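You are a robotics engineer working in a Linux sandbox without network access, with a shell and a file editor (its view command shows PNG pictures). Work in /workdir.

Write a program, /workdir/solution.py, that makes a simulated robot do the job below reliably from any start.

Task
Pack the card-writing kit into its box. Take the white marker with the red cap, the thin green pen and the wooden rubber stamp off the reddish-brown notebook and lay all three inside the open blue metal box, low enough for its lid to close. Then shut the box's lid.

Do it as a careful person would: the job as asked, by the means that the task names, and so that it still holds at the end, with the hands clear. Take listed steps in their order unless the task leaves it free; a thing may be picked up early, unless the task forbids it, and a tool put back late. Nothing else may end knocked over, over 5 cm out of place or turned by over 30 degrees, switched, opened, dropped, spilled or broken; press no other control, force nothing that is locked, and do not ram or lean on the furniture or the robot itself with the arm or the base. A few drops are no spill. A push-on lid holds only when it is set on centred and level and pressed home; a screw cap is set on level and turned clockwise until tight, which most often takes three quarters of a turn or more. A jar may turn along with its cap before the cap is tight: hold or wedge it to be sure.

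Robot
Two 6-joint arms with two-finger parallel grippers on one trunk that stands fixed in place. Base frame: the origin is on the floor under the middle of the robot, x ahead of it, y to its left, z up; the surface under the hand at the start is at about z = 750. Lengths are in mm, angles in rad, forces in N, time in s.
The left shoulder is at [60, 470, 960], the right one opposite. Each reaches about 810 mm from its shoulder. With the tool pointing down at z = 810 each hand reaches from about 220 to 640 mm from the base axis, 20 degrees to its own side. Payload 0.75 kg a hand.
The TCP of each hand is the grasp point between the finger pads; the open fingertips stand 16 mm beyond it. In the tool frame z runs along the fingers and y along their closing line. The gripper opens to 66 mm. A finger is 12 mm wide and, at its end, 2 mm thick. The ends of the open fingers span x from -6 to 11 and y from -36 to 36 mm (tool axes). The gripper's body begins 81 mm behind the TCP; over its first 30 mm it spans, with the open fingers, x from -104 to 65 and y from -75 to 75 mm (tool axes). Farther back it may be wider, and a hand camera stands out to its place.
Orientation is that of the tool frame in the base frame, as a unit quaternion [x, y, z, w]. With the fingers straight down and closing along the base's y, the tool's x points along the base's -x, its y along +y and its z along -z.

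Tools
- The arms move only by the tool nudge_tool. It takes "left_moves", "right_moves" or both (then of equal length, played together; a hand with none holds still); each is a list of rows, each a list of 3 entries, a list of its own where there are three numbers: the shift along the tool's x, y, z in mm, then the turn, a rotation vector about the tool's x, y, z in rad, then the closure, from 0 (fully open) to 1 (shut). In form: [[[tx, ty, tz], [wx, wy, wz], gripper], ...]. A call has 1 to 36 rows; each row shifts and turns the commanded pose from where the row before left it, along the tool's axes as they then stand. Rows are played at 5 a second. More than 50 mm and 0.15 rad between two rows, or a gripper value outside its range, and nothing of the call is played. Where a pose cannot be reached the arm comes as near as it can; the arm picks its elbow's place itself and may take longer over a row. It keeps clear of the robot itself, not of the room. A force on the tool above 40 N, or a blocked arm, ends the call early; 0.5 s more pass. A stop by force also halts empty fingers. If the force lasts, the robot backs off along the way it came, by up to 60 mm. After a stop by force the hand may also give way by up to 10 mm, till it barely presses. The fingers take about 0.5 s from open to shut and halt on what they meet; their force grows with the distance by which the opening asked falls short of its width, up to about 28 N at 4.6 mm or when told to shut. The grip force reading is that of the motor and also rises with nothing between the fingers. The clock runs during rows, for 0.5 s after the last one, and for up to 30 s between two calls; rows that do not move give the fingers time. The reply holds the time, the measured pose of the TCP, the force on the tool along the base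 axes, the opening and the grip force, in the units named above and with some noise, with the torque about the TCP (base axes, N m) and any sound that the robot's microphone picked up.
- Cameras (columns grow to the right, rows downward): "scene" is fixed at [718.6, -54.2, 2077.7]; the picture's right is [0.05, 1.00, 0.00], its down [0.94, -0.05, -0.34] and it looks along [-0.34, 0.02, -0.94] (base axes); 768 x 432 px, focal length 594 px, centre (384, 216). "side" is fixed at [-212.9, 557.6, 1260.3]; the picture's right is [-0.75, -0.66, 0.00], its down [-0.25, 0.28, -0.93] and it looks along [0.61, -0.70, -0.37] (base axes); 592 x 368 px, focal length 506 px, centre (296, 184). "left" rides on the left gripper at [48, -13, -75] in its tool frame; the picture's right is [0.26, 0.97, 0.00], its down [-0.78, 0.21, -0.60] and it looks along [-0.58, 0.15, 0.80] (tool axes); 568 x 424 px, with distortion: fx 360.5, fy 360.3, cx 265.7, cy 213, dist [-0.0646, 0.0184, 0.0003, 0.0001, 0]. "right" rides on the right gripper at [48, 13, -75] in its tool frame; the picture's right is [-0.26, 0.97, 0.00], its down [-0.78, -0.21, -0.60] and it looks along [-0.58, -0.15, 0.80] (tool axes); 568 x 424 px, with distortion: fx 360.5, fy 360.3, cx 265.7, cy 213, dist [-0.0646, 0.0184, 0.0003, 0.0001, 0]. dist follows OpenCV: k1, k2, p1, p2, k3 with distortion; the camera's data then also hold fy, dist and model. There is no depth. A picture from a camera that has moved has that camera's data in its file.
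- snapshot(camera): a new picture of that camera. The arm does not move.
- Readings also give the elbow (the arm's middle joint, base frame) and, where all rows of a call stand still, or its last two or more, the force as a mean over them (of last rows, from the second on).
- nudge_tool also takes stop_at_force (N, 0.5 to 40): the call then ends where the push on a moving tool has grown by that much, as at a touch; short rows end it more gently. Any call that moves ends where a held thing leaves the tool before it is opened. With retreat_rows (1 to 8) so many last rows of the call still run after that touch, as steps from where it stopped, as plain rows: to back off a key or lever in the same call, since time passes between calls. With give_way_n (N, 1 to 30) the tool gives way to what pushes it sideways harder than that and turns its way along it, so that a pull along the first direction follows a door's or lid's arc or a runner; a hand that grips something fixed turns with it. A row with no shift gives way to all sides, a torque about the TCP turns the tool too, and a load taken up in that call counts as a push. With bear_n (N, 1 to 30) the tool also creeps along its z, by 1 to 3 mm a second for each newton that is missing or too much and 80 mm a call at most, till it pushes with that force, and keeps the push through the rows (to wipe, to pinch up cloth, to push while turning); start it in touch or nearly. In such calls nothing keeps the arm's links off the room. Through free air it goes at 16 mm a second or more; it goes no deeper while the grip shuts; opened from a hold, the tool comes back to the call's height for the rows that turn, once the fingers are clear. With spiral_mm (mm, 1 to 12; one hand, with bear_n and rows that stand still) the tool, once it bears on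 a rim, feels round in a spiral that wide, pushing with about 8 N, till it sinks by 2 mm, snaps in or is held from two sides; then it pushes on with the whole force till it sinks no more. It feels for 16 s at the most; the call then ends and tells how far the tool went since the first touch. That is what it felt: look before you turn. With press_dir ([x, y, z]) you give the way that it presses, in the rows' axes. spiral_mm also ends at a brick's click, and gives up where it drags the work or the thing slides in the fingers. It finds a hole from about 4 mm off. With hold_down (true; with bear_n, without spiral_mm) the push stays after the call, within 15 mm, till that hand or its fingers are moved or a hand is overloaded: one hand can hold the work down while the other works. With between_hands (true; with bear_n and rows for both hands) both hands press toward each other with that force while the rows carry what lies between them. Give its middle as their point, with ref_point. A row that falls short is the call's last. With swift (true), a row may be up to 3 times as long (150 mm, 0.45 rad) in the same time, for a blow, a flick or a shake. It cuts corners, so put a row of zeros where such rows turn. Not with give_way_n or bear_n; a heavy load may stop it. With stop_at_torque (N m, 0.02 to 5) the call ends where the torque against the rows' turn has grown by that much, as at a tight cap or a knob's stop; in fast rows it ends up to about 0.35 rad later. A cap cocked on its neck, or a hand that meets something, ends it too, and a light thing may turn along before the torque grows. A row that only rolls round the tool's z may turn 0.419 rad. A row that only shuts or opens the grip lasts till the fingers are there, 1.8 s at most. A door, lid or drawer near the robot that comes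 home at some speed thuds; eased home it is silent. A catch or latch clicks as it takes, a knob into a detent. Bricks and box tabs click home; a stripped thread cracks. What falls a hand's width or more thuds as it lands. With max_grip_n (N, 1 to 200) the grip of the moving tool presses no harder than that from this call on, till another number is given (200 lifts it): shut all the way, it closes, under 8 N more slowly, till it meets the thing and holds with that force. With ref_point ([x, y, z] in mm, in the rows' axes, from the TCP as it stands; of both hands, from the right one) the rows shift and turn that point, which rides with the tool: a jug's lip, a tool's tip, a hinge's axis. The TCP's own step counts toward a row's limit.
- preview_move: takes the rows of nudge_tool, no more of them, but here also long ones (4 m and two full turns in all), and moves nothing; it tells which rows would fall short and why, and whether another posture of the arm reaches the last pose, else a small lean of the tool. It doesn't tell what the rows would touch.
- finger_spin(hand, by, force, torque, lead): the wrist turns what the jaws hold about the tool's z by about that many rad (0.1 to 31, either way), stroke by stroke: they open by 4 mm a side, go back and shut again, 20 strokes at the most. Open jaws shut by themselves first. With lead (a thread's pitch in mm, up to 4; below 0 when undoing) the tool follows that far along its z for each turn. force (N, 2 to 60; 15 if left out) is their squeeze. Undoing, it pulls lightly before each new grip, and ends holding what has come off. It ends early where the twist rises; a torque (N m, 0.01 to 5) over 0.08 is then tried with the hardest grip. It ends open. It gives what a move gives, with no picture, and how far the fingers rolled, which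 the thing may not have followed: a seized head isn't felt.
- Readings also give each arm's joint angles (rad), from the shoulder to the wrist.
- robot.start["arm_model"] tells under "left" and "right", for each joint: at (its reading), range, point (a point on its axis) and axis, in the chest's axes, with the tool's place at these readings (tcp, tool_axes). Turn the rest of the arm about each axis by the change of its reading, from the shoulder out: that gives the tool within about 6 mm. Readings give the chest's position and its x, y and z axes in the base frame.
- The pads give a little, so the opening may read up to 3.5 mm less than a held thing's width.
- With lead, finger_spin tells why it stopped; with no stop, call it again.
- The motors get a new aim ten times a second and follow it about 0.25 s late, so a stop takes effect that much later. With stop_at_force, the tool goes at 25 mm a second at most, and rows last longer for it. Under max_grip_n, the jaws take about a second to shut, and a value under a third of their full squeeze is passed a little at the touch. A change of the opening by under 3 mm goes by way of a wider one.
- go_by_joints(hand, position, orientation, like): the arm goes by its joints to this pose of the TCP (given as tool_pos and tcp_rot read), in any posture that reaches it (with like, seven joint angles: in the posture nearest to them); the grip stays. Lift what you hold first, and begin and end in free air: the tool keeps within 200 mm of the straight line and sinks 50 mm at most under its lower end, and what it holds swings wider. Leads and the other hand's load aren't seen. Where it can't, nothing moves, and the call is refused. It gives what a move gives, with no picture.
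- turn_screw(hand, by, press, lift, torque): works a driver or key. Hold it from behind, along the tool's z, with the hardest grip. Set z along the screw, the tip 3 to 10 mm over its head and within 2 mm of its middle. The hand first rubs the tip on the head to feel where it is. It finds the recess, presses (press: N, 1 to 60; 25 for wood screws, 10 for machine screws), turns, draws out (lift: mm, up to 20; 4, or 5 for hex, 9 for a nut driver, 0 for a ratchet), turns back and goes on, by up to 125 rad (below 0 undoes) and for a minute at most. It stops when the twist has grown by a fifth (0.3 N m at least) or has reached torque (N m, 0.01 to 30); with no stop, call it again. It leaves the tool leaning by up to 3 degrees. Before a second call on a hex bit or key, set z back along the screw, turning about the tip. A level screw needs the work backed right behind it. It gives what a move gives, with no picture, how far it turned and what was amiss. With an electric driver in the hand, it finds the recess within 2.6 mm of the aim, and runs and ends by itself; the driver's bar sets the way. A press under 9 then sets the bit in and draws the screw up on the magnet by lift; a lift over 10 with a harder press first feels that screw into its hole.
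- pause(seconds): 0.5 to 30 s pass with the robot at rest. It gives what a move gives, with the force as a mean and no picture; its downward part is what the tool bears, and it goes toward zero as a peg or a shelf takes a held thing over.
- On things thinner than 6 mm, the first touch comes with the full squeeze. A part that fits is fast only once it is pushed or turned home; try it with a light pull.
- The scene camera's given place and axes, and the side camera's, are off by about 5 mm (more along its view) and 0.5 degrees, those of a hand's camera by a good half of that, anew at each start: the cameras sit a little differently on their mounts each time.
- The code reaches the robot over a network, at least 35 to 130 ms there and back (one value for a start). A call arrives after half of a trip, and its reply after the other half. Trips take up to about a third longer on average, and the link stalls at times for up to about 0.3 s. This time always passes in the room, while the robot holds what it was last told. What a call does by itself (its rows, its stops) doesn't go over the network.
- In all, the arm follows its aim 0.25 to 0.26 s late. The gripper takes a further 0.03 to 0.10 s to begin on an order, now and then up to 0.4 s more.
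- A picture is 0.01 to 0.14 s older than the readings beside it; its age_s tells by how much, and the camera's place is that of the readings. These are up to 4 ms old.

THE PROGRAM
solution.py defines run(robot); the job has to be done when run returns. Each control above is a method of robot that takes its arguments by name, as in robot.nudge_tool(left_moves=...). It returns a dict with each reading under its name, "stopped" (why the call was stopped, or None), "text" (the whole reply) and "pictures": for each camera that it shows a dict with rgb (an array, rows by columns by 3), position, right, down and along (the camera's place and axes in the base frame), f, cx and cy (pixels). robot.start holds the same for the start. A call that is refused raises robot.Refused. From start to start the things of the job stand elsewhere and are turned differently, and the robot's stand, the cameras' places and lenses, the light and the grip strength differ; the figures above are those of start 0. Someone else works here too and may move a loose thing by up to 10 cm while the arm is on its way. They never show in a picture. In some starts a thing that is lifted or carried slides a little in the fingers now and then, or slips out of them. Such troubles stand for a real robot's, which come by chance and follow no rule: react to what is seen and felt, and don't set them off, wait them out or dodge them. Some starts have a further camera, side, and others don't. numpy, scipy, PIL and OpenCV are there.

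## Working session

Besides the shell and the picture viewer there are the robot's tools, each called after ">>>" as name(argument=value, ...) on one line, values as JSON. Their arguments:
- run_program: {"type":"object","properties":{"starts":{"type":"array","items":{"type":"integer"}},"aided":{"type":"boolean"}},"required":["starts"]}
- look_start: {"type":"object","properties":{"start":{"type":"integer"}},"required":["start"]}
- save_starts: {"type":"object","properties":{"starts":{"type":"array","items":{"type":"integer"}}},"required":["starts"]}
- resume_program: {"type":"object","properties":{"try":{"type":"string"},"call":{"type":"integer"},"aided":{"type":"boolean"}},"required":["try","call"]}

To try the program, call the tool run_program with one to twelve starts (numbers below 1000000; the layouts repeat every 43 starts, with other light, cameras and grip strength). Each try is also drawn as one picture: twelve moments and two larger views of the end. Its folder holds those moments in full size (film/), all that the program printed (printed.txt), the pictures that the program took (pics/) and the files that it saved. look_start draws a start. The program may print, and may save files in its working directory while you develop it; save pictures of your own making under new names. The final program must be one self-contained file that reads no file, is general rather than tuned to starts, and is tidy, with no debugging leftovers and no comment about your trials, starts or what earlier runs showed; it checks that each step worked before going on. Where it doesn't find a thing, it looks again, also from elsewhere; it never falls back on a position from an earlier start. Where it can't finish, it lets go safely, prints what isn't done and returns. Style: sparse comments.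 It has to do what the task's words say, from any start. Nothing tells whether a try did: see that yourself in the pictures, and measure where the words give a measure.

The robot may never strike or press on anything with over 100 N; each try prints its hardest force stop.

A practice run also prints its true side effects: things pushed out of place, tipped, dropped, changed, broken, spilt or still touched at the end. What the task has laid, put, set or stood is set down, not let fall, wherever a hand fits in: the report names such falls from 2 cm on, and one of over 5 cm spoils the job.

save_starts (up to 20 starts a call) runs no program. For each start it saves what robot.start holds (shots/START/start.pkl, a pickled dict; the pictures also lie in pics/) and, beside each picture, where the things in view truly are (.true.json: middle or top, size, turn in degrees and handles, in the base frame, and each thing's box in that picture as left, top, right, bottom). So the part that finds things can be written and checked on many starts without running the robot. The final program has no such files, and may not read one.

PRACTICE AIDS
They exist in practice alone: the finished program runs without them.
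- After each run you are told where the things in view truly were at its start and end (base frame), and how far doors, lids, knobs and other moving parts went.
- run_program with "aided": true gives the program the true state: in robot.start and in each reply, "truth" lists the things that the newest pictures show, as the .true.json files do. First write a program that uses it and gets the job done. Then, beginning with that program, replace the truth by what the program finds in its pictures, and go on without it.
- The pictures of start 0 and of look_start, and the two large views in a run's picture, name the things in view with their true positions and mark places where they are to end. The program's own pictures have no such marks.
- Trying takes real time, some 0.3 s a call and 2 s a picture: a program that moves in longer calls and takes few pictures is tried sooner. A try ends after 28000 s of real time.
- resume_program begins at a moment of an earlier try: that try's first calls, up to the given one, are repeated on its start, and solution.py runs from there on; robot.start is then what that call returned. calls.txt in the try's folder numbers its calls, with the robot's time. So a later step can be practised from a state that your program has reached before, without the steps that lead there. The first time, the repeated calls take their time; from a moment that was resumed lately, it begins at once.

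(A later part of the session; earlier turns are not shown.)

```bash
cd /workdir; cat src/a_geom.py src/b_arm.py src/c_shapes.py
```

```text
"""Pack the stamp, the marker and the pen into the cash box, then shut its lid.

Things are found by fitting their shapes to the pictures. Each is carried by one hand where
that hand reaches both ends of the way, and is otherwise passed from hand to hand.
Lengths are in mm; poses are 4x4 matrices in the base frame.
"""
import itertools
from collections import namedtuple
from contextlib import suppress

import cv2
import numpy as np
from scipy.linalg import block_diag
from scipy.ndimage import binary_dilation, binary_erosion, binary_fill_holes, binary_opening
from scipy.spatial import ConvexHull
from scipy.spatial.transform import Rotation

HANDS = ("left", "right")
OTHER = {"left": "right", "right": "left"}
SIDE = {"left": 1.0, "right": -1.0}
UP = np.array([0.0, 0.0, 1.0])
TABLE_Z = 750.0
rad = np.radians


class Trouble(Exception):
    """A step did not work out; look again and try anew."""


# ---------------------------------------------------------------- poses

def shift(x=0.0, y=0.0, z=0.0):
    x, y, z = np.broadcast_arrays(x, y, z)
    T = np.tile(np.eye(4), x.shape + (1, 1))
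    T[..., 0, 3], T[..., 1, 3], T[..., 2, 3] = x, y, z
    return T


def turn(axis, angle):
    i, j = {"x": (1, 2), "y": (2, 0), "z": (0, 1)}[axis]
    T = np.tile(np.eye(4), np.shape(angle) + (1, 1))
    T[..., i, i] = T[..., j, j] = np.cos(angle)
    T[..., j, i] = np.sin(angle)
    T[..., i, j] = -np.sin(angle)
    return T


def pose(R, p):
    T = np.eye(4)
    T[:3, :3], T[:3, 3] = R, p
    return T


def inverse(T):
    out = np.zeros_like(T)
    out[..., :3, :3] = np.swapaxes(T[..., :3, :3], -1, -2)
    out[..., :3, 3:] = -out[..., :3, :3] @ T[..., :3, 3:]
    out[..., 3, 3] = 1
    return out


def carry(T, points):
    return np.asarray(points) @ np.swapaxes(T[..., :3, :3], -1, -2) + T[..., None, :3, 3]


def nudged(T, x):
    """T shifted by x[:3] and turned about its own origin by x[3:], in the outer axes."""
    out = T.copy()
    out[..., :3, :3] = cv2.Rodrigues(np.array(x[3:], float))[0] @ T[..., :3, :3]
    out[..., :3, 3] += x[:3]
    return out


def moved(T, offset):
    return shift(offset[..., 0], offset[..., 1], offset[..., 2]) @ T


def gap(A, B):
    """The x for which nudged(A, x) is B."""
    w = Rotation.from_matrix(B[:3, :3] @ A[:3, :3].T).as_rotvec()
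    return np.r_[B[:3, 3] - A[:3, 3], w]


def line(A, B, step=8.0):
    x = gap(A, B)
    n = int(np.ceil(max(np.linalg.norm(x[:3]) / step, np.linalg.norm(x[3:]) * 200 / step, 1)))
    return np.array([nudged(A, x * k / n) for k in range(n + 1)])


def grid(*ranges):
    return np.array(list(itertools.product(*ranges)), float).T


def ramp(x, zero, one):
    return np.clip((x - zero) / (one - zero), 0, 1)


def norm(v):
    return np.linalg.norm(v, axis=-1)


def differs(A, B, mm, angle):
    x = gap(A, B)
    return norm(x[:3]) > mm or norm(x[3:]) > angle


def loose(mm, angle):
    """The covariance of a pose that is unsure in every way."""
    return np.diag([mm ** 2] * 3 + [angle ** 2] * 3)


def flat(mm, angle):
    """The covariance of a pose that rests on a level floor."""
    return np.diag([mm ** 2, mm ** 2, 0, 0, 0, angle ** 2])


DOWN = turn("y", np.pi)

# ---------------------------------------------------------------- the arms' geometry

UPPER_ARM, FOREARM, HAND_LENGTH, ELBOW_OFFSET = 305.9, 300.0, 200.0, 0.196
JOINT_LOW = np.array([-1.9, -1.2, 0.36, -2.0, 0.35, -2.9])
JOINT_HIGH = np.array([1.9, 1.17, 2.7, 2.0, 2.12, 2.9])
FULL_OPEN, TIP, PAD_MIDDLE = 66.0, 16.0, 2.5
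FINGER_BALLS = 24


def shoulder(hand):
    return np.array([60.0, 470.0 * SIDE[hand], 960.0])


def joint_frames(hand, q):
    base = shift(*shoulder(hand)) @ turn("z", q[..., 0])
    upper = base @ turn("y", q[..., 1] + ELBOW_OFFSET)
    fore = upper @ shift(z=UPPER_ARM) @ turn("y", q[..., 2] - ELBOW_OFFSET)
    roll = fore @ shift(z=FOREARM) @ turn("z", q[..., 3])
    bend = roll @ turn("y", q[..., 4])
    return base, upper, fore, roll, bend, bend @ turn("z", q[..., 5]) @ shift(z=HAND_LENGTH)


def tool_pose(hand, q):
    return joint_frames(hand, q)[-1]


def jacobian(hand, q):
    frames = joint_frames(hand, q)
    axes = np.array([F[:3, k] for F, k in zip(frames, (2, 1, 1, 2, 1, 2))])
    levers = np.array([frames[-1][:3, 3] - F[:3, 3] for F in frames])
    return np.vstack([np.cross(axes, levers).T, axes.T])


def joints_for(hand, T):
    """Elbow-up joint angles for tool poses."""
    d = T[..., :3, 3] - HAND_LENGTH * T[..., :3, 2] - shoulder(hand)
    far = norm(d)
    lean = np.arccos(d[..., 2] / far)
    heading = np.arctan2(d[..., 1], d[..., 0])
    excess = UPPER_ARM ** 2 - FOREARM ** 2
    upper = lean - np.arccos(np.clip((far ** 2 + excess) / (2 * UPPER_ARM * far), -1, 1))
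    fore = lean + np.arccos(np.clip((far ** 2 - excess) / (2 * FOREARM * far), -1, 1))
    M = turn("y", -fore) @ turn("z", -heading) @ T
    return np.stack([heading, upper - ELBOW_OFFSET, fore - upper + ELBOW_OFFSET,
                     np.arctan2(M[..., 1, 2], M[..., 0, 2]), np.arccos(np.clip(M[..., 2, 2], -1, 1)),
                     np.arctan2(M[..., 2, 1], -M[..., 2, 0])], -1)


def leeway(q):
    """How far (rad) the joints stay within their range."""
    return np.minimum(q - JOINT_LOW, JOINT_HIGH - q).min(-1)


def hand_balls(hand, opening):
    """Rows of x, y, z, radius that cover the hand in its own frame, fingers first."""
    finger = [(14, -1, 7, 1.2, 2), (3, -4, 9, 3, 3.5), (-10, -7, 11.5, 5, 5.5),
              (-25, -11, 14, 7.5, 8), (-45, -16, 17, 11, 12), (-65, -12, 13, 11, 12)]
    balls = [(x, s * (opening / 2 + y), z, r)
             for z, x0, x1, y, r in finger for x in (x0, x1) for s in (1, -1)]
    balls += [(x, y, -86, 17) for x in (-13, 14) for y in (-63, -38, -13, 13, 38, 63)]
    balls += [(55, -13 * SIDE[hand], -81, 15), (38, -13 * SIDE[hand], -86, 10)]
    balls += [(x, y, z, 21) for x, z in ((-92, -115), (-70, -124)) for y in (-10, 10)]
    balls += [(-45, 0, -122, 17), (-5, 0, -115, 31), (0, 0, -150, 36), (0, 0, -178, 35),
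              (0, 0, -203, 35)]
    return np.array(balls, float)


def placed(T, balls):
    centres = carry(T, balls[..., :3])
    return np.concatenate([centres, np.broadcast_to(balls[..., 3:], centres.shape[:-1] + (1,))], -1)


def link_balls(hand, q):
    _, upper, fore, _, _, _ = joint_frames(hand, q)
    on_fore = np.array([(0, 0, z, 37 if z > 170 else 30) for z in range(0, 280, 30)], float)
    on_upper = np.array([(0, 0, z, 40) for z in (0, 60, 120, 180, 240)], float)
    return np.concatenate([placed(fore, on_fore), placed(upper, on_upper)], -2)


def ball_gap(A, B):
    """The least distance between two sets of balls."""
    a, b = A[..., :3], B[..., :3]
    square = (a * a).sum(-1)[..., :, None] + (b * b).sum(-1)[..., None, :] - 2 * a @ np.swapaxes(b, -1, -2)
    return (np.sqrt(np.maximum(square, 0)) - A[..., :, None, 3] - B[..., None, :, 3]).min((-1, -2))


def block(T, low, high):
    low, high = np.array(low, float), np.array(high, float)
    return inverse(T @ shift(*(low + high) / 2)), (high - low) / 2


def block_gap(balls, blocks):
    """The least distance between balls (..., n, 4) and any of the blocks."""
    least = np.full(balls.shape[:-2], 1e3)
    rows = balls.reshape(-1, 4).astype(np.float32).T.copy()
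    for T, half in blocks:
        T = T.astype(np.float32)
        d = np.abs(T[:3, :3] @ rows[:3] + T[:3, 3:]) - half.astype(np.float32)[:, None]
        d = np.sqrt((np.maximum(d, 0) ** 2).sum(0)) + np.minimum(d.max(0), 0) - rows[3]
        least = np.minimum(least, d.reshape(balls.shape[:-1]).min(-1))
    return least


# ---------------------------------------------------------------- the things' shapes

BLUE, BROWN, RED, WHITE, GREEN, WOOD, DARK, ROBOT, ROBOT_OR_BOX = range(9)
BOX_HALF, BOX_HEIGHT, BOX_FLOOR = np.array([123.6, 82.8]), 53.4, 2.0
BOOK_HALF, BOOK_HEIGHT = np.array([105.0, 75.0]), 14.0
LID_OPEN, LID_REACH, LID_THICK = rad(105), 169.4, 23.6


class Solid:
    """A convex piece of one colour."""

    def __init__(self, colour, corners):
        self.colour, self.corners = colour, np.array(corners, float)
        self.centre = self.corners.mean(0)
        hull = ConvexHull(self.corners)
        self.planes = hull.equations
        self.faces = np.unique(self.planes.round(5), axis=0)
        self.size = np.sort(np.ptp(self.corners, axis=0))
        self.inradius = -(self.planes[:, :3] @ self.centre + self.planes[:, 3]).max()
        self.edges = np.array([(face[k - 1], face[k - 2], i, j)
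                               for i, face in enumerate(hull.simplices)
                               for k, j in enumerate(hull.neighbors[i])
                               if j > i and self.planes[i, :3] @ self.planes[j, :3] < 0.99999])

    def contour(self, eye, step):
        """Points along the silhouette seen from the eye, and their outward normals."""
        facing = self.planes[:, :3] @ eye + self.planes[:, 3] > 0
        edges = self.edges[facing[self.edges[:, 2]] != facing[self.edges[:, 3]]]
        start = self.corners[edges[:, 0]]
        along = self.corners[edges[:, 1]] - start
        lengths = norm(along)
        marks = np.arange(step / 2, lengths.sum(), step)
        k = np.searchsorted(lengths.cumsum(), marks)
        points = start[k] + along[k] * ((lengths.cumsum()[k] - marks) / lengths[k])[:, None]
        normals = np.cross(points - eye, along[k])
        outward = np.sign((normals * (points - self.centre)).sum(1))
        return points, normals * (outward / norm(normals))[:, None]

    def entry(self, eye, points):
        """At which share of the way to each point the line of sight enters the piece, or inf."""
        slope = (points - eye) @ self.faces[:, :3].T
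        t = -(self.faces[:, :3] @ eye + self.faces[:, 3]) / np.where(abs(slope) < 1e-9, 1e-9, slope)
        enter, leave = np.where(slope < 0, t, -1e9).max(1), np.where(slope >= 0, t, 1e9).min(1)
        return np.where((enter < leave) & (leave > 0), enter, np.inf)


def rounded(half, radius, z, y=0.0):
    angles = rad(np.arange(4)[:, None] * 90 + np.array([0, 45, 90]))
    centres = np.array([(1, 1), (-1, 1), (-1, -1), (1, -1)]) * (np.array(half) - radius)
    return [(cx + radius * np.cos(a), y + cy + radius * np.sin(a), z)
            for (cx, cy), corner in zip(centres, angles) for a in corner]


def turned(colour, profile, axis):
    angles = np.arange(14) * 2 * np.pi / 14
    rings = [(r * np.cos(a), r * np.sin(a), at) for at, r in profile for a in angles]
    return Solid(colour, np.roll(rings, 1 if axis == "x" else 0, axis=1))


def lid_frame(angle):
    return shift(0, 86, 54) @ turn("x", -angle)


def box_parts(lid_angle):
    body = rounded(BOX_HALF, 6.4, BOX_HEIGHT) + rounded((117, 77.4), 6.4, 0)
    lid = (rounded((122.7, 82.3), 6.9, -1.2, -87.1) + rounded((122.7, 82.3), 6.9, 19.7, -87.1)
           + rounded((118.9, 78.5), 6.9, LID_THICK, -87.1))
    return [Solid(BLUE, body), Solid(BLUE, carry(lid_frame(lid_angle), lid))]


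class Thing:
    """parts: what is seen of it; it is searched for by the first of them, its keys. rests: its poses on a
    level floor. step: the spacing of its outline's points."""

    covers = ()  # pieces that only hide the parts

    def __init__(self, name, parts, step, rests, keys=1):
        self.name, self.step, self.rests, self.parts, self.keys = name, step, rests, parts, parts[:keys]
        self.pose = None

    @property
    def toppled(self):
        return self.pose is not None and self.pose[2, 2] < 0.9

    def spans(self, points, half):
        """Which points lie over the rectangle of these half sizes about the thing's origin."""
        if self.pose is None:
            return np.zeros(np.shape(points)[:-1], bool)
        return (abs(carry(inverse(self.pose), points)[..., :2]) < half).all(-1)


def open_fingers():
    levels = ((15, (-1.9, 8.1), (33, 33.5)), (-26, (-10.3, 16.9), (33, 49.7)))
    return Thing("fingers", [Solid(ROBOT, [(x, side * y, z) for z, xs, ys in levels for x in xs for y in ys])
                             for side in (1, -1)], 1.5, [])


Grip = namedtuple("Grip", "pose width cost")


def from_above(tilt, flip, depth):
    """The tool's pose with the origin between its pads, depth beyond the TCP."""
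    return turn("y", rad(tilt)) @ DOWN @ turn("z", rad(flip)) @ shift(x=-PAD_MIDDLE, z=-depth)


class Rod(Thing):
    """A pen along its x axis. picks: grips where it lies. takes: grips beside another hand's,
    from which the hand's camera sees the coloured part."""

    def __init__(self, name, parts, half, radius):
        super().__init__(name, parts, 4, [shift(z=radius)], len(parts) - 1)
        self.balls = np.array([(x, 0, 0, radius) for x in np.linspace(radius - half, half - radius, 13)])
        self.lying = [(shift(z=radius) @ turn("x", rad(roll)), abs(roll) / 6) for roll in (0, -12, 12, -24, 24)]
        self.picks, self.takes = [], []
        for at, tilt, flip in itertools.product((0, -15, 15, -30, 30), (0, -15, 15, -30, 30), (0, 180)):
            depth = TIP - (radius - 6 * abs(np.sin(rad(tilt)))) / np.cos(rad(tilt))
            self.picks.append(Grip(shift(at) @ from_above(tilt, flip, depth), 2 * radius,
                                   abs(tilt) / 4 + abs(at) / 15))
        for at, tilt, flip, roll in itertools.product((-45, -32, 32, 45), (0, -15, 15), (0, 180),
                                                      (-105, -85, 85, 105)):
            take = turn("x", rad(roll)) @ shift(at) @ from_above(tilt, flip, 5)
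            if carry(inverse(take), [parts[0].centre])[0, 0] < 15:
                self.takes.append(Grip(take, 2 * radius, abs(tilt) / 8 + abs(at) / 15))

    def regarded(self, grip):
        """The same grip, with the rod's frame rolled so that the tool comes from above."""
        return turn("x", -np.arctan2(grip[1, 2], -grip[2, 2])) @ grip

    def at_rest(self, T):
        return shift(*T[:3, 3]) @ turn("z", np.arctan2(T[1, 0], T[0, 0]))


class Stamp(Thing):
    """Its origin is under the rubber, x runs along the base and z toward the knob."""

    covers = [Solid(DARK, rounded((30, 14), 1, 0) + rounded((30, 14), 1, 4.8))]

    def __init__(self):
        base = sum((rounded((31 - inset, 15 - inset), 1.5, z)
                    for inset, z in ((1.3, 5), (0, 6.3), (0, 16.7), (1.3, 18))), [])
        knob = [(33.5, 6.5), (57, 15.2), (62, 16.1), (67, 15.7), (72, 13.5), (76, 7.6), (78, 1.5)]
        parts = [turned(WOOD, knob, "z"), Solid(WOOD, base), turned(WOOD, [(18, 10.2), knob[0]], "z")]
        self.lying = [(shift(z=15.5) @ turn("x", rad(roll)) @ shift(z=-39), 0) for roll in (-90, 90)]
        rests = [np.eye(4), self.lying[0][0], shift(z=34.8) @ turn("y", rad(108))]
        super().__init__("stamp", parts, 4, rests, 2)
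        self.balls = np.array([(x, y, 9, 10) for x in (-22, -7, 7, 22) for y in (-6, 6)]
                              + [(0, 0, 25, 8), (0, 0, 35, 7), (0, 0, 47, 11), (0, 0, 62, 16)])
        self.picks, self.takes = [], []
        for yaw, tilt, roll, flip in itertools.product((0, 90), (0, -15, 15, -30, 30), (0, -15, 15), (0, 180)):
            knob = shift(z=63) @ turn("z", rad(yaw)) @ turn("x", rad(roll)) @ from_above(tilt, flip, 5)
            self.picks.append(Grip(knob, 31, abs(tilt) / 5 + abs(roll) / 4 + yaw / 20))
        for side, tilt, flip in itertools.product((0, 90, 180, 270), (0, -14, 14, 28, 42), (0, 180)):
            across = turn("z", rad(side)) @ turn("x", rad(90)) @ turn("z", rad(90))
            self.picks.append(Grip(shift(z=35) @ across @ from_above(tilt, flip, 4), 15, abs(tilt) / 8))
            self.takes.append(Grip(shift(z=62) @ across @ from_above(tilt, flip, 6), 31, 4 + abs(tilt) / 8))
        for end, side, tilt, flip in itertools.product((-1, 1), (-90, 90), (0, -14, 14, 28), (0, 180)):
            across = shift(23 * end, 0, 9) @ turn("x", rad(side)) @ from_above(tilt * end, flip, 9)
            self.takes.append(Grip(across, 18, abs(tilt) / 8))
        self.picks += self.takes

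    def regarded(self, grip):
        return grip

    def at_rest(self, T):
        return T


def make_items():
    marker = [turned(RED, [(-68, 6.9), (-64.5, 9.1), (-20.6, 9.4)], "x"),
              turned(WHITE, [(-18.6, 8.5), (60, 8.5)], "x"), turned(RED, [(60, 9), (68, 8.5)], "x")]
    pen = [turned(GREEN, [(-19.4, 5), (60, 4.85), (62.7, 3.7)], "x"), turned(DARK, [(-54, 4.6), (-19.4, 5.2)], "x")]
    return [Rod("marker", marker, 68, 9.2), Rod("pen", pen, 71, 5.2), Stamp()]
```

```bash
cd /workdir; cat src/d_vision.py
```

```text
# ---------------------------------------------------------------- pictures

RANDOM = np.random.default_rng(0)


def colour_maps(rgb):
    """For each colour of the things, how well each pixel has it (0 to 1)."""
    soft = cv2.GaussianBlur(rgb.astype(np.float32), (0, 0), 0.6)
    log = np.log(soft + 8)
    red, blue, value = log[..., 0] - log[..., 1], log[..., 2] - log[..., 1], soft.max(2)
    pale = (abs(red - 0.03) < 0.2) & (abs(blue) < 0.16) & (value > 110)
    if pale.mean() > 0.01:
        grey = pale & (value <= max(245, np.percentile(value[pale], 5)))
        red, blue = red - np.median(red[grey]), blue - np.median(blue[grey])
        value = value / np.percentile(value[pale], 70)
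    else:
        value = value / 220
    strength, hue = np.hypot(red, blue), np.degrees(np.arctan2(blue, red))

    def band(low, high, blur, weak, strong):
        return (ramp(hue, low - blur, low + blur) * ramp(hue, high + blur, high - blur)
                * ramp(strength, weak, strong))

    maps = np.zeros((9,) + value.shape, np.float32)
    maps[BLUE] = band(80, 155, 8, 0.1, 0.25)
    maps[RED] = band(-12, 20, 4, 0.25, 0.4) * ramp(blue + 0.3 * red, 0.09, 0.15)
    maps[BROWN] = band(-30, 8, 4, 0.12, 0.25) * (1 - maps[RED])
    maps[WHITE] = ramp(strength, 0.2, 0.1) * ramp(value, 0.35, 0.48)
    maps[GREEN] = band(-170, -100, 10, 0.1, 0.25)
    maps[WOOD] = band(-80, -36, 5, 0.18, 0.35)
    maps[DARK] = ramp(strength, 0.3, 0.18) * ramp(value, 0.45, 0.33)
    # The stamp's label and highlights count as wood: narrow colourless strips beside it, and holes in it.
    wood, plain = maps[WOOD] > 0.25, maps[WHITE] + maps[DARK] > 0.3
    strips = binary_opening(plain & ~binary_opening(plain, np.ones((9, 9))), np.ones((3, 3)))
    solid = binary_erosion(binary_fill_holes(wood | strips & binary_dilation(wood, iterations=6)))
    maps[WOOD, solid], maps[DARK, solid] = 1, 0
    return maps


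def camera_pose(picture):
    u, _, v = np.linalg.svd(np.array([picture["right"], picture["down"], picture["along"]], float).T)
    return pose(u @ v, picture["position"])


def motions(x, pivot):
    """Transforms that shift by x[:, :3] and turn by x[:, 3:] about the pivot."""
    T = shift(*(pivot + x[:, :3]).T)
    T[:, :3, :3] = Rotation.from_rotvec(x[:, 3:]).as_matrix()
    return T @ shift(*-pivot)


class View:
    """A picture, the place of its camera, and what in it is hidden by the robot or the box."""

    def __init__(self, picture, box, robot_balls=np.zeros((0, 4))):
        self.rgb, self.box = picture["rgb"].astype(np.float32), box
        self.size = np.array(self.rgb.shape[1::-1])
        self.focal = np.array([picture["f"], picture.get("fy", picture["f"])])
        self.middle = np.array([picture["cx"], picture["cy"]]) - 0.5
        self.dist = np.array(picture.get("dist", np.zeros(5)), float)
        self.pose = camera_pose(picture)
        self.maps = colour_maps(self.rgb)
        self.maps[ROBOT] = self.maps[DARK]
        radii = (robot_balls[:, 3] + 6) / self.mm_per_pixel(robot_balls[:, :3])
        for (u, v), radius in zip(self.project(robot_balls[:, :3]), radii):
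            cv2.circle(self.maps[ROBOT], (round(u), round(v)), round(radius), 1.0, -1)
        self.maps[ROBOT] *= 1 - self.maps[:WHITE].max(0)
        self.maps[ROBOT_OR_BOX] = np.maximum(self.maps[ROBOT], self.maps[BLUE])

    def mm_per_pixel(self, points):
        return norm(points - self.pose[:3, 3]) / self.focal[0]

    def project(self, points, moves=np.eye(4)):
        p = carry(inverse(self.pose) @ moves, points)
        xy = np.clip(p[..., :2] / np.maximum(p[..., 2:], 1), -1.5, 1.5)
        if self.dist.any():
            r2 = xy[..., :1] ** 2 + xy[..., 1:] ** 2
            xy = xy * (1 + r2 * (self.dist[0] + self.dist[1] * r2))
        return xy * self.focal + self.middle

    def on_level(self, pixels, z):
        xy = cv2.undistortPoints(((pixels - self.middle) / self.focal)[:, None], np.eye(3), self.dist)
        rays = np.c_[xy[:, 0], np.ones(len(xy))] @ self.pose[:3, :3].T
        eye = self.pose[:3, 3]
        return eye + rays * ((z - eye[2]) / np.minimum(rays[:, 2], -1e-3))[:, None]

    def read(self, pixels, colours, veils):
        """How well these pixels have the colours, and how far they are veiled or off the picture."""
        u, v = np.rint(pixels[..., 0]).astype(int), np.rint(pixels[..., 1]).astype(int)
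        within = (u >= 0) & (u < self.size[0]) & (v >= 0) & (v < self.size[1])
        at, flat_maps = (v * self.size[0] + u) * within, self.maps.ravel()
        shade, veil = (flat_maps[at + (k * self.size.prod()).astype(int)] for k in (colours, veils))
        return shade * within, np.where(within, veil, 1)

    def sees_into_box(self, points):
        eye, to_box = self.pose[:3, 3], inverse(self.box.pose)
        at_rim = eye + (points - eye) * (eye[2] - TABLE_Z - BOX_HEIGHT) / (eye[2] - points[:, 2:])
        past_lid = self.box.parts[1].entry(carry(to_box, [eye])[0], carry(to_box, points)) > 1
        return self.box.spans(at_rim, BOX_HALF) & past_lid

    def outline(self, thing, T):
        """Rows of point, outward normal, colour, veil and inradius along the outline of a thing at T."""
        eye = carry(inverse(T), self.pose[None, :3, 3])[0]
        aloft = thing is self.box or T[2, 3] > TABLE_Z + BOX_HEIGHT
        inside = not aloft and self.box.spans(T[None, :3, 3], BOX_HALF)[0]
        rows = []
        for part in thing.parts:
            points, normals = part.contour(eye, thing.step)
            clear = np.ones(len(points), bool)
            for other in thing.parts:
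                if other is not part:
                    limit = np.inf if other.colour == part.colour else 0.95
                    clear &= other.entry(eye, points + normals * thing.step ** 2 / 8) >= limit
            for cover in thing.covers:
                clear &= cover.entry(eye, points - 3 * normals) > 1
            if inside:
                clear &= self.sees_into_box(carry(T, points))
            kind = np.tile([part.colour, ROBOT if aloft or inside else ROBOT_OR_BOX, part.inradius], (len(points), 1))
            rows.append(np.c_[carry(T, points), normals @ T[:3, :3].T, kind][clear])
        return np.concatenate(rows)

    def evidence(self, outline, moves=np.eye(4), blur=1, strict=False):
        """How many outline points have their colour inside but not outside, and how many are in sight.
        If strict, being part of a larger patch counts against them, except on the white table."""
        points, normals, (colours, veils, inradius) = outline[:, :3], outline[:, 3:6], outline[:, 6:].T
        reach = np.maximum(np.resize([2, 7, 4, 11], len(points)) * blur, 1.3 * self.mm_per_pixel(points))
        inside, outside = points - normals * np.minimum(reach, inradius)[:, None], points + normals * reach[:, None]
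        inner, veil_in = self.read(self.project(inside, moves), colours, veils)
        outer, veil_out = self.read(self.project(outside, moves), colours, veils)
        seen = 1 - np.where(colours >= DARK, veil_out, veil_in * (1 - outer))
        spill = strict * np.where(colours == WHITE, -0.45, 1) * inner * outer
        return ((inner - outer - spill) * seen).sum(-1), seen.sum(-1)

    def merit(self, outline, moves=np.eye(4), blur=1):
        hits, seen = self.evidence(outline, moves, blur)
        return hits - 0.25 * seen

    def match(self, thing, T, strict=False):
        """The share of the outline in sight that matches, and the share that is in sight."""
        outline = self.outline(thing, T)
        hits, seen = self.evidence(outline, strict=strict)
        return hits / max(seen, 5), seen / max(len(outline), 1)

    def climb(self, outline, pivot, spread, count=400, blur=1):
        """The motion about the pivot, drawn from the covariance spread, that suits the outline best."""
        best, doubt = np.zeros(6), np.linalg.pinv(spread)
        for scale in (1, 0.5, 0.25, 0.12):
            trials = best + RANDOM.multivariate_normal(np.zeros(6), spread * scale ** 2, count)
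            trials[0] = best
            merit = self.merit(outline, motions(trials, pivot), max(1, blur * scale))
            best = trials[np.argmax(merit - 0.3 * ((trials @ doubt) * trials).sum(1))]
        return motions(best[None], pivot)[0]

    def settle(self, thing, T):
        """The best resting pose near T. A large thing is also slid along its sides, past inner edges."""
        size = max(1.0, thing.parts[0].size[1] / 50)
        T = self.climb(self.outline(thing, T), T[:3, 3], flat(5 * size, rad(7)), 120, size) @ T
        if size > 1:
            x, y = np.kron(np.eye(2), np.arange(-60, 61, 3))
            slid = T @ shift(x, y)
            T = slid[np.argmax(self.merit(self.outline(thing, T), slid @ inverse(T)) - abs(x + y) / 10)]
        return self.climb(self.outline(thing, T), T[:3, 3], flat(2, rad(2)), 120) @ T

    def guesses(self, thing, key, floor_under, allowed):
        """Likely resting poses, from the patches that have the colour of the part key."""
        count, labels = cv2.connectedComponents((self.maps[key.colour] > 0.5).astype(np.uint8))
        v, u = np.nonzero(labels)
        if not len(u):
            return []
        pixels, labels = np.c_[u, v].astype(float), labels[v, u]
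        spots = self.on_level(pixels, TABLE_Z + 20)
        area, blur = key.size[1:].prod(), max(1.0, key.size[1] / 50)
        shares = np.bincount(labels, self.mm_per_pixel(spots) ** 2 * allowed(spots), count) / area
        found = []
        for label in np.argsort(abs(np.log(shares + 1e-9)))[:4]:
            if not 0.07 < shares[label] < 6:
                continue
            seeds = RANDOM.choice(pixels[labels == label], int(70 * blur))
            floor = np.median(floor_under(self.on_level(seeds, TABLE_Z + 20)))
            for rest in thing.rests:
                centre = carry(rest, [key.centre])[0]
                spots = self.on_level(seeds, floor + centre[2])
                middle = spots.mean(0)
                moves = shift(*((spots - middle + RANDOM.normal(0, key.size[1] / 8, spots.shape))[:, :2]).T)
                row = []
                for yaw in rad(np.arange(0, 360, 12)):
                    T = shift(*middle) @ turn("z", yaw) @ shift(*-centre) @ rest
                    merit = self.merit(self.outline(thing, T), moves, blur)
                    row.append((merit.max(), moves[merit.argmax()] @ T))
                found += [row[k - 1] for k in range(len(row)) if row[k - 2][0] < row[k - 1][0] >= row[k][0]]
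        return [T for _, T in sorted(found, key=lambda pair: -pair[0])[:6]]

    def edges(self, outline, reach):
        """Look along the normals for the true edge: usable points, their pixels and directions."""
        points, normals = outline[:, :3], outline[:, 3:6]
        pixels = self.project(points)
        if not len(points):
            return points, pixels, pixels
        along = self.project(points + np.cross(normals, self.pose[:3, 3] - points) / 1000) - pixels
        across = along[:, ::-1] * [1, -1] / np.maximum(norm(along), 1e-9)[:, None]
        across *= np.sign((across * (self.project(points + 0.1 * normals) - pixels)).sum(1))[:, None]
        steps = np.arange(-reach - 5, reach + 6)
        samples = (pixels[:, None] + across[:, None] * steps[:, None]).astype(np.float32)
        shade, veil = self.read(samples, outline[:, 6:7], outline[:, 7:8])
        at = np.arange(5, len(steps) - 5)
        score = sum(shade[:, at - k] - np.maximum(shade, veil)[:, at + k] for k in (2, 3, 4, 5)) / 4
        score += 0.1 * (shade[:, at - 1] - shade[:, at + 1]) - 0.1 * abs(steps[at]) / reach
        best = at[score.argmax(1)]
        rgb = cv2.remap(self.rgb, samples[..., 0], samples[..., 1], cv2.INTER_LINEAR)
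        rgb = rgb[np.arange(len(rgb))[:, None], best[:, None] + np.arange(-4, 5)]
        inner, outer = rgb[:, :2].mean(1, keepdims=True), rgb[:, -2:].mean(1, keepdims=True)
        share = ((rgb[:, 2:-2] - outer) * (inner - outer)).sum(2) / (((inner - outer) ** 2).sum(2) + 1e-6)
        offset = steps[best] - 2.5 + np.clip(share, -0.2, 1.2).sum(1)
        good = (score.max(1) > 0.65) & (outline[:, 6] != DARK)
        return points[good], (pixels + across * offset[:, None])[good], across[good]

    def fit(self, things, spreads, carrier=None):
        """Fit the things' poses to their edges. A camera that rides on a hand is fitted too: carrier
        gives that hand's pose, expected pose and spread; its new pose and spread are returned."""
        hand, expected, spread = carrier or (self.pose, self.pose, np.zeros((6, 6)))
        mount = inverse(hand) @ self.pose
        poses = [hand] + [thing.pose for thing in things]
        priors = [expected] + poses[1:]
        stiffness = block_diag(*[np.linalg.inv(s + 1e-12 * np.eye(6)) for s in [spread] + spreads])
        for reach in (14, 9, 5, 4):
            found = [self.edges(self.outline(thing, thing.pose), reach) for thing in things]
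            found = [(carry(inverse(thing.pose), f[0]),) + f[1:] for thing, f in zip(things, found)]
            for _ in range(3):
                matrix = stiffness.copy()
                pull = stiffness @ np.concatenate([gap(a, b) for a, b in zip(priors, poses)])
                for k, (local, pixels, across) in enumerate(found, 1):
                    points = carry(poses[k], local)
                    here = self.project(points)
                    miss = ((here - pixels) * across).sum(1)
                    slope = np.stack([((self.project(points + d) - here) * across).sum(1) * 100
                                      for d in 0.01 * np.eye(3)], 1)
                    J = np.zeros((len(points), len(pull)))
                    for j, sign in ((0, -1), (k, 1)):
                        J[:, 6 * j:6 * j + 6] = sign * np.c_[slope, np.cross(points - poses[j][:3, 3], slope)]
                    weight = 0.2 / ((reach / 4) ** 2 + miss ** 2)
                    matrix += J.T @ (J * weight[:, None])
                    pull += J.T @ (weight * miss)
                poses = [nudged(T, x) for T, x in zip(poses, -np.linalg.solve(matrix, pull).reshape(-1, 6))]
                self.pose = poses[0] @ mount
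            for thing, T in zip(things, poses[1:]):
                thing.pose = T
        return poses[0], np.linalg.inv(matrix)[:6, :6]
```

```bash
cd /workdir; cat src/e_world.py src/f_rig.py
```

```text
# ---------------------------------------------------------------- what lies where

class World:
    def __init__(self):
        self.lid_angle = LID_OPEN
        self.box = Thing("box", box_parts(self.lid_angle), 8, [np.eye(4)])
        corners = rounded(BOOK_HALF, 1, 0) + rounded(BOOK_HALF, 1, BOOK_HEIGHT)
        self.notebook = Thing("notebook", [Solid(BROWN, corners)], 8, [np.eye(4)])
        self.items = make_items()
        self.held, self.last_seen = set(), {}
        self.keep_out, self.brink = [], 0.0

    def known(self):
        return [t for t in [self.box, self.notebook] + self.items if t.pose is not None and t not in self.held]

    def floor_under(self, points):
        on_book = BOOK_HEIGHT * self.notebook.spans(points, BOOK_HALF)
        return TABLE_Z + np.where(self.box.spans(points, BOX_HALF), BOX_FLOOR, on_book)

    def hover(self, item, T):
        """How far the item at T stands above what is under it."""
        balls = placed(T, item.balls)
        return (balls[..., 2] - balls[..., 3] - self.floor_under(balls[..., :3])).min(-1)

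    def rested(self, view, item, T):
        """T, or a pose that looks the same and in which the item lies on or across the notebook's edge."""
        centre = carry(T, item.balls[:, :3]).mean(0)
        tilts = rad(grid([0], [0], [0], range(-15, 16, 3), range(-15, 16, 3), [0]).T)
        poses = motions(tilts, centre) @ T
        hover = self.hover(item, poses)
        best = (hover - 5 * norm(tilts)).argmax()
        if abs(hover[best]) < 3:
            return T
        sight = view.pose[:3, 3] - centre
        return view.settle(item, moved(poses[best], -sight / sight[2] * hover[best]))

    def in_box(self, item, T):
        balls = placed(T, item.balls)
        return self.box.spans(balls[:, :3], BOX_HALF).all() and balls[:, 2:].sum(1).max() < TABLE_Z + BOX_HEIGHT

    def packed(self, thing):
        return thing in self.items and thing in self.known() and self.in_box(thing, thing.pose)

    def blocks(self, lid=True):
        """What the arms keep clear of, but for the floor and the loose items."""
        (a, b), h, T = BOX_HALF, BOX_HEIGHT, self.box.pose
        blocks = [block(np.eye(4), (-300, -620, 0), (168, 620, 835))] + self.keep_out
        if T is not None:
            blocks += [block(T, (-a, -b, 0), (a, 4 - b, h)), block(T, (-a, b - 4, 0), (a, b + 4, h)),
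                       block(T, (-a, -b, 0), (5 - a, b, h)), block(T, (a - 5, -b, 0), (a, b, h))]
            blocks += [block(T @ lid_frame(self.lid_angle), (-a, -176, -1), (a, 0, 27))] * lid
        return blocks

    def fence(self):
        """Other things stand around the work, so the room beyond and beside the notebook is left alone.
        Nearer than the notebook, the table may end."""
        corners = carry(self.notebook.pose, self.notebook.parts[0].corners)
        low, high = corners.min(0), corners.max(0)
        self.brink = low[0] + 10
        self.keep_out = [block(np.eye(4), (high[0] + 60, low[1], 0), (1500, 1000, 1100)),
                         block(np.eye(4), (190, high[1] + 150, 0), (1500, 1000, 900))]

    def search_area(self, thing, radius):
        def allowed(points):
            near = norm(points[:, :2] - self.last_seen.get(thing, (400, 0, 0))[:2]) < radius
            return near & (points[:, 0] > 170) & (block_gap(np.c_[points, 0 * near][:, None], self.keep_out) > -20)
        return allowed

    def locate(self, view, thing, radius):
        """Confirm the thing where it was, or find it anew. False if this view doesn't show it."""
        hidden, packed, share, options = False, self.packed(thing), 0, []
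        if thing.pose is not None:
            hidden = view.match(thing, thing.pose)[1] < 0.25
            if not hidden:
                options.append(view.settle(thing, thing.pose))
                share = view.match(thing, options[0])[0]
        # A toppled stamp may show its label in place of its base, and then matches only in part.
        best, found = 0, options[0] if share > (0.4 if thing.toppled else 0.72) else None
        if found is None:
            floor_under = self.floor_under if thing in self.items else lambda points: TABLE_Z
            for key in thing.keys:
                guesses = view.guesses(thing, key, floor_under, self.search_area(thing, radius))
                options += [view.settle(thing, T) for T in guesses]
            if thing in self.items:
                options = [self.rested(view, thing, T) for T in options]
            for T in options:
                share, in_sight = view.match(thing, T, strict=thing in self.items)
                stayed = thing.pose is not None and not differs(thing.pose, T, 12, rad(15))
                merit = (share - 0.4 + 0.1 * stayed) * np.sqrt(in_sight)
                needed = 0.33 if hidden or (packed and not self.in_box(thing, T)) else 0.12
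                if merit > max(best, needed) and in_sight > (0.2 if stayed else 0.45):
                    best, found = merit, T
        if found is not None:
            thing.pose, self.last_seen[thing] = found, found[:3, 3]
        elif thing in self.items and not hidden and not packed:
            thing.pose = None
        return found is not None

    @property
    def lid_open(self):
        return self.lid_angle > rad(30)

    def set_lid(self, angle):
        self.lid_angle, self.box.parts = angle, box_parts(angle)

    def gauge_lid(self, view):
        was, merits = self.lid_angle, {}
        for angle in rad([105, 90, 75, 60, 45, 25, 0]):
            self.set_lid(angle)
            merits[angle] = view.match(self.box, view.settle(self.box, self.box.pose))[0] + 0.05 * (angle == was)
        angle = max(merits, key=merits.get)
        self.set_lid(angle if merits[angle] > 0.7 else was)

    def survey(self, view, radius):
        """Update everything from a picture of the fixed camera."""
        riders = {item: inverse(self.box.pose) @ item.pose for item in self.items if self.packed(item)}
        for thing in (self.box, self.notebook):
            if self.locate(view, thing, 450):
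                view.fit([thing], [flat(5, rad(3))])
        for item, place in riders.items():
            item.pose = self.box.pose @ place
        if self.notebook.pose is not None:
            self.fence()
            self.last_seen = dict.fromkeys(self.items, self.notebook.pose[:3, 3]) | self.last_seen
        for item in self.items:
            if item not in self.held:
                if item.pose is not None and abs(self.hover(item, item.pose)) > 9:
                    item.pose = None
                self.locate(view, item, radius)

    def align(self, view, expected, spread, wanted):
        """The true pose and spread of the hand whose camera took this view, or None if too little
        of the known things is in it. The wanted things are looked for anew."""
        start, back = view.pose, None
        outlines = [view.outline(thing, thing.pose) for thing in self.known()]
        if outlines:
            outline = np.concatenate(outlines)
            back = inverse(view.climb(outline, expected[:3, 3], spread + loose(3, rad(0.4)), 800, 2))
            view.pose = back @ start
            hits, seen = view.evidence(outline)
            if hits < 12 or hits < 0.4 * seen:
                view.pose, back = start, None
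        for thing in wanted:
            self.locate(view, thing, 250)
        if back is None:
            return None
        things = [thing for thing in self.known() if view.match(thing, thing.pose)[0] > 0.5]
        spreads = [flat(3, rad(3)) if thing in self.items else flat(1.5, rad(0.7)) for thing in things]
        return view.fit(things, spreads, (back @ expected, expected, spread))

# ---------------------------------------------------------------- driving the arms

JOINT_DOUBT = rad([1.3, 1.1, 0.8, 2.8, 1.6, 1.6])


def aim_range(q):
    """The lowest and highest aim at which the joints stay at q, by their friction and the shoulder's load."""
    load = 0.76 * np.sin(q[1] + ELBOW_OFFSET) + 0.45 * np.sin(q[1] + q[2])
    friction = rad([0.17, 0.5 + 0.65 * load, 0.5, 0.2, 0.28, 0.28])
    middle = q + rad([0, 0.9 - 1.6 * load, 0, 0, 0, 0])
    return middle - friction, middle + friction


class Arm:
    """The joints truly stand off their readings by bias[:6], and bias[6:] nudges the pose that follows
    into the fixed camera's frame; the hand's camera measures both. aim is the commanded posture."""

    def __init__(self, hand, start):
        self.hand, self.opening = hand, FULL_OPEN
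        self.load, self.grip = None, None
        self.read(start)
        self.aim = self.q
        # The joints' errors turn the hand more than they shift it.
        doubt, J = np.diag(JOINT_DOUBT ** 2), jacobian(hand, self.q)[:3]
        doubt -= doubt @ J.T @ np.linalg.solve(J @ doubt @ J.T + 36 * np.eye(3), J @ doubt)
        self.bias, self.doubt = np.zeros(12), block_diag(doubt, flat(10, rad(0.5)) + loose(3, rad(0.3)))
        self.mount = inverse(self.reading) @ camera_pose(start["pictures"][hand])
        self.seat_camera(start["pictures"][hand])

    def seat_camera(self, picture):
        """The open fingers in the picture show how the camera truly sits on the hand."""
        fingers, spread = open_fingers(), loose(3, rad(0.3))
        view = View(picture, fingers)
        view.pose = self.mount
        fingers.pose = view.climb(view.outline(fingers, np.eye(4)), np.zeros(3), spread)
        view.fit([fingers], [spread])
        share, in_sight = view.match(fingers, fingers.pose)
        if share > 0.8 and in_sight > 0.3:
            self.mount = inverse(fingers.pose) @ self.mount

    def read(self, reply):
        self.reading = pose(Rotation.from_quat(reply[self.hand + "_tcp_rot"]).as_matrix(),
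                            reply[self.hand + "_tool_pos"])
        self.q = joints_for(self.hand, self.reading)
        self.width = reply[self.hand + "_grip_width"]

    @property
    def pose(self):
        return self.pose_at(self.q)

    @property
    def load_pose(self):
        return self.pose @ inverse(self.grip.pose)

    def pose_at(self, q):
        return nudged(tool_pose(self.hand, q + self.bias[:6]), self.bias[6:])

    def joints(self, T):
        return joints_for(self.hand, nudged(T, -self.bias[6:])) - self.bias[:6]

    def balls(self, q, opening):
        links = link_balls(self.hand, q + self.bias[:6]) + np.r_[self.bias[6:9], 0]
        return np.concatenate([placed(self.pose_at(q), hand_balls(self.hand, opening)), links], -2)

    def learn(self, measure):
        """A Kalman step; measure turns the expected pose and its spread into better ones, or None."""
        self.doubt[6:, 6:] += loose(1.2, rad(0.2))
        H = np.c_[jacobian(self.hand, self.q + self.bias[:6]), np.eye(6)]
        spread = H @ self.doubt @ H.T
        fitted = measure(self.pose, spread)
        if fitted:
            gain = self.doubt @ H.T @ np.linalg.inv(spread)
            self.bias = self.bias + gain @ gap(self.pose, fitted[0])
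            self.doubt = self.doubt - gain @ (spread - fitted[1]) @ gain.T
        return bool(fitted)


class Rig:
    def __init__(self, robot):
        self.robot, self.clicked = robot, False
        self.arms = {hand: Arm(hand, robot.start) for hand in HANDS}

    def other(self, arm):
        return self.arms[OTHER[arm.hand]]

    def play(self, arm, aims):
        poses = tool_pose(arm.hand, np.vstack([arm.aim, aims]))
        steps = inverse(poses[:-1]) @ poses[1:]
        turns = Rotation.from_matrix(steps[:, :3, :3]).as_rotvec()
        closure = float(np.clip(1 - arm.opening / FULL_OPEN, 0, 1))
        rows = [[step[:3, 3].round(3).tolist(), w.round(6).tolist(), closure] for step, w in zip(steps, turns)]
        for first in range(0, len(rows), 36):
            try:
                reply = self.robot.nudge_tool(**{arm.hand + "_moves": rows[first:first + 36]})
            except self.robot.Refused as refusal:
                arm.aim = arm.q
                raise Trouble(f"a move was refused: {refusal}") from None
            for each in self.arms.values():
                each.read(reply)
            self.clicked |= any("heard" in row and "click" in row for row in reply["text"].splitlines())
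            if reply["stopped"]:
                arm.aim = arm.q
                raise Trouble(f"the {arm.hand} arm stopped: {reply['stopped']}")
        arm.aim = aims[-1]
        if arm.load and arm.width < 3:
            raise Trouble(f"the {arm.load.name} slipped out")

    def follow(self, arm, path, speed, most=np.inf):
        """Lead the joints along a fine path, speed mm a row at the most. Ending more than most mm
        off means that the hand has met something."""
        aims = [arm.aim]
        for before, q in zip(np.vstack([arm.q, path]), path):
            aims.append(np.clip(aims[-1] + 9 * (q - before), *aim_range(q)))
        aims = np.array(aims)
        poses = tool_pose(arm.hand, aims)
        turns = Rotation.from_matrix((inverse(poses[:-1]) @ poses[1:])[:, :3, :3]).magnitude()
        way = np.r_[0, np.maximum(norm(np.diff(poses[:, :3, 3], axis=0)), 300 * turns).cumsum()]
        rows = int(np.ceil(way[-1] / speed)) + 2
        pace = np.minimum(np.minimum(np.arange(1, rows + 1), np.arange(rows, 0, -1)), 3).cumsum()
        marks = way[-1] * np.r_[pace, pace[-1]] / pace[-1]
        self.play(arm, np.stack([np.interp(marks, way, joint) for joint in aims.T], 1))
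        if differs(arm.reading, tool_pose(arm.hand, path[-1]), most, np.inf):
            raise Trouble(f"the {arm.hand} hand has met something")
        arm.aim = np.clip(arm.aim - path[-1] + arm.q, *aim_range(arm.q))

    def glide(self, arm, goals, speed=14, most=np.inf):
        """Take the tool along straight lines through the goals."""
        corners = [arm.pose] + list(goals)
        path = arm.joints(np.concatenate([line(a, b)[1:] for a, b in zip(corners, corners[1:])]))
        if leeway(path).min() < -0.08 or abs(np.diff(np.vstack([arm.q, path]), axis=0)).max() > 0.5:
            raise Trouble(f"the {arm.hand} arm doesn't reach there")
        self.follow(arm, path, speed, most)

    def approach(self, arm, goals):
        """Go from goal to goal, each stage making up for the last one's error, and never push."""
        for goal in goals:
            self.glide(arm, [goal], 9, 9)

    def raise_aim(self, arm, mm):
        """Returns how far the hand followed."""
        before, aim = arm.reading[2, 3], joints_for(arm.hand, moved(tool_pose(arm.hand, arm.aim), mm * UP))
        self.play(arm, np.array([aim, aim]))
        return arm.reading[2, 3] - before

    def feel_down(self, arm, most):
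        """Step down until the hand stalls, then up until it just comes free.
        Returns the height at which it stalled, or None if nothing was met."""
        lag = 0.0
        for _ in range(int(np.ceil(most / 3)) + 2):
            lost = 3 + self.raise_aim(arm, -3)
            lag = lag + lost if lost > 0.9 else 0.0
            if lag > 3.6 and lost > 2:
                height, risen = arm.pose[2, 3], self.raise_aim(arm, lag + 3)
                for _ in range(8):
                    if risen > 0.8:
                        break
                    risen += self.raise_aim(arm, 2)
                return height
        return None

    def set_opening(self, arm, opening):
        arm.opening = min(opening, FULL_OPEN)
        self.play(arm, np.array([arm.aim] * 3))

    def view(self, camera, box):
        picture = self.robot.snapshot(camera=camera)["pictures"][camera]
        if camera in HANDS:
            arm = self.arms[camera]
            view = View(picture, box)
            view.pose = arm.pose @ arm.mount
            return view
        return View(picture, box, np.concatenate([arm.balls(arm.q, arm.width) for arm in self.arms.values()]))
```

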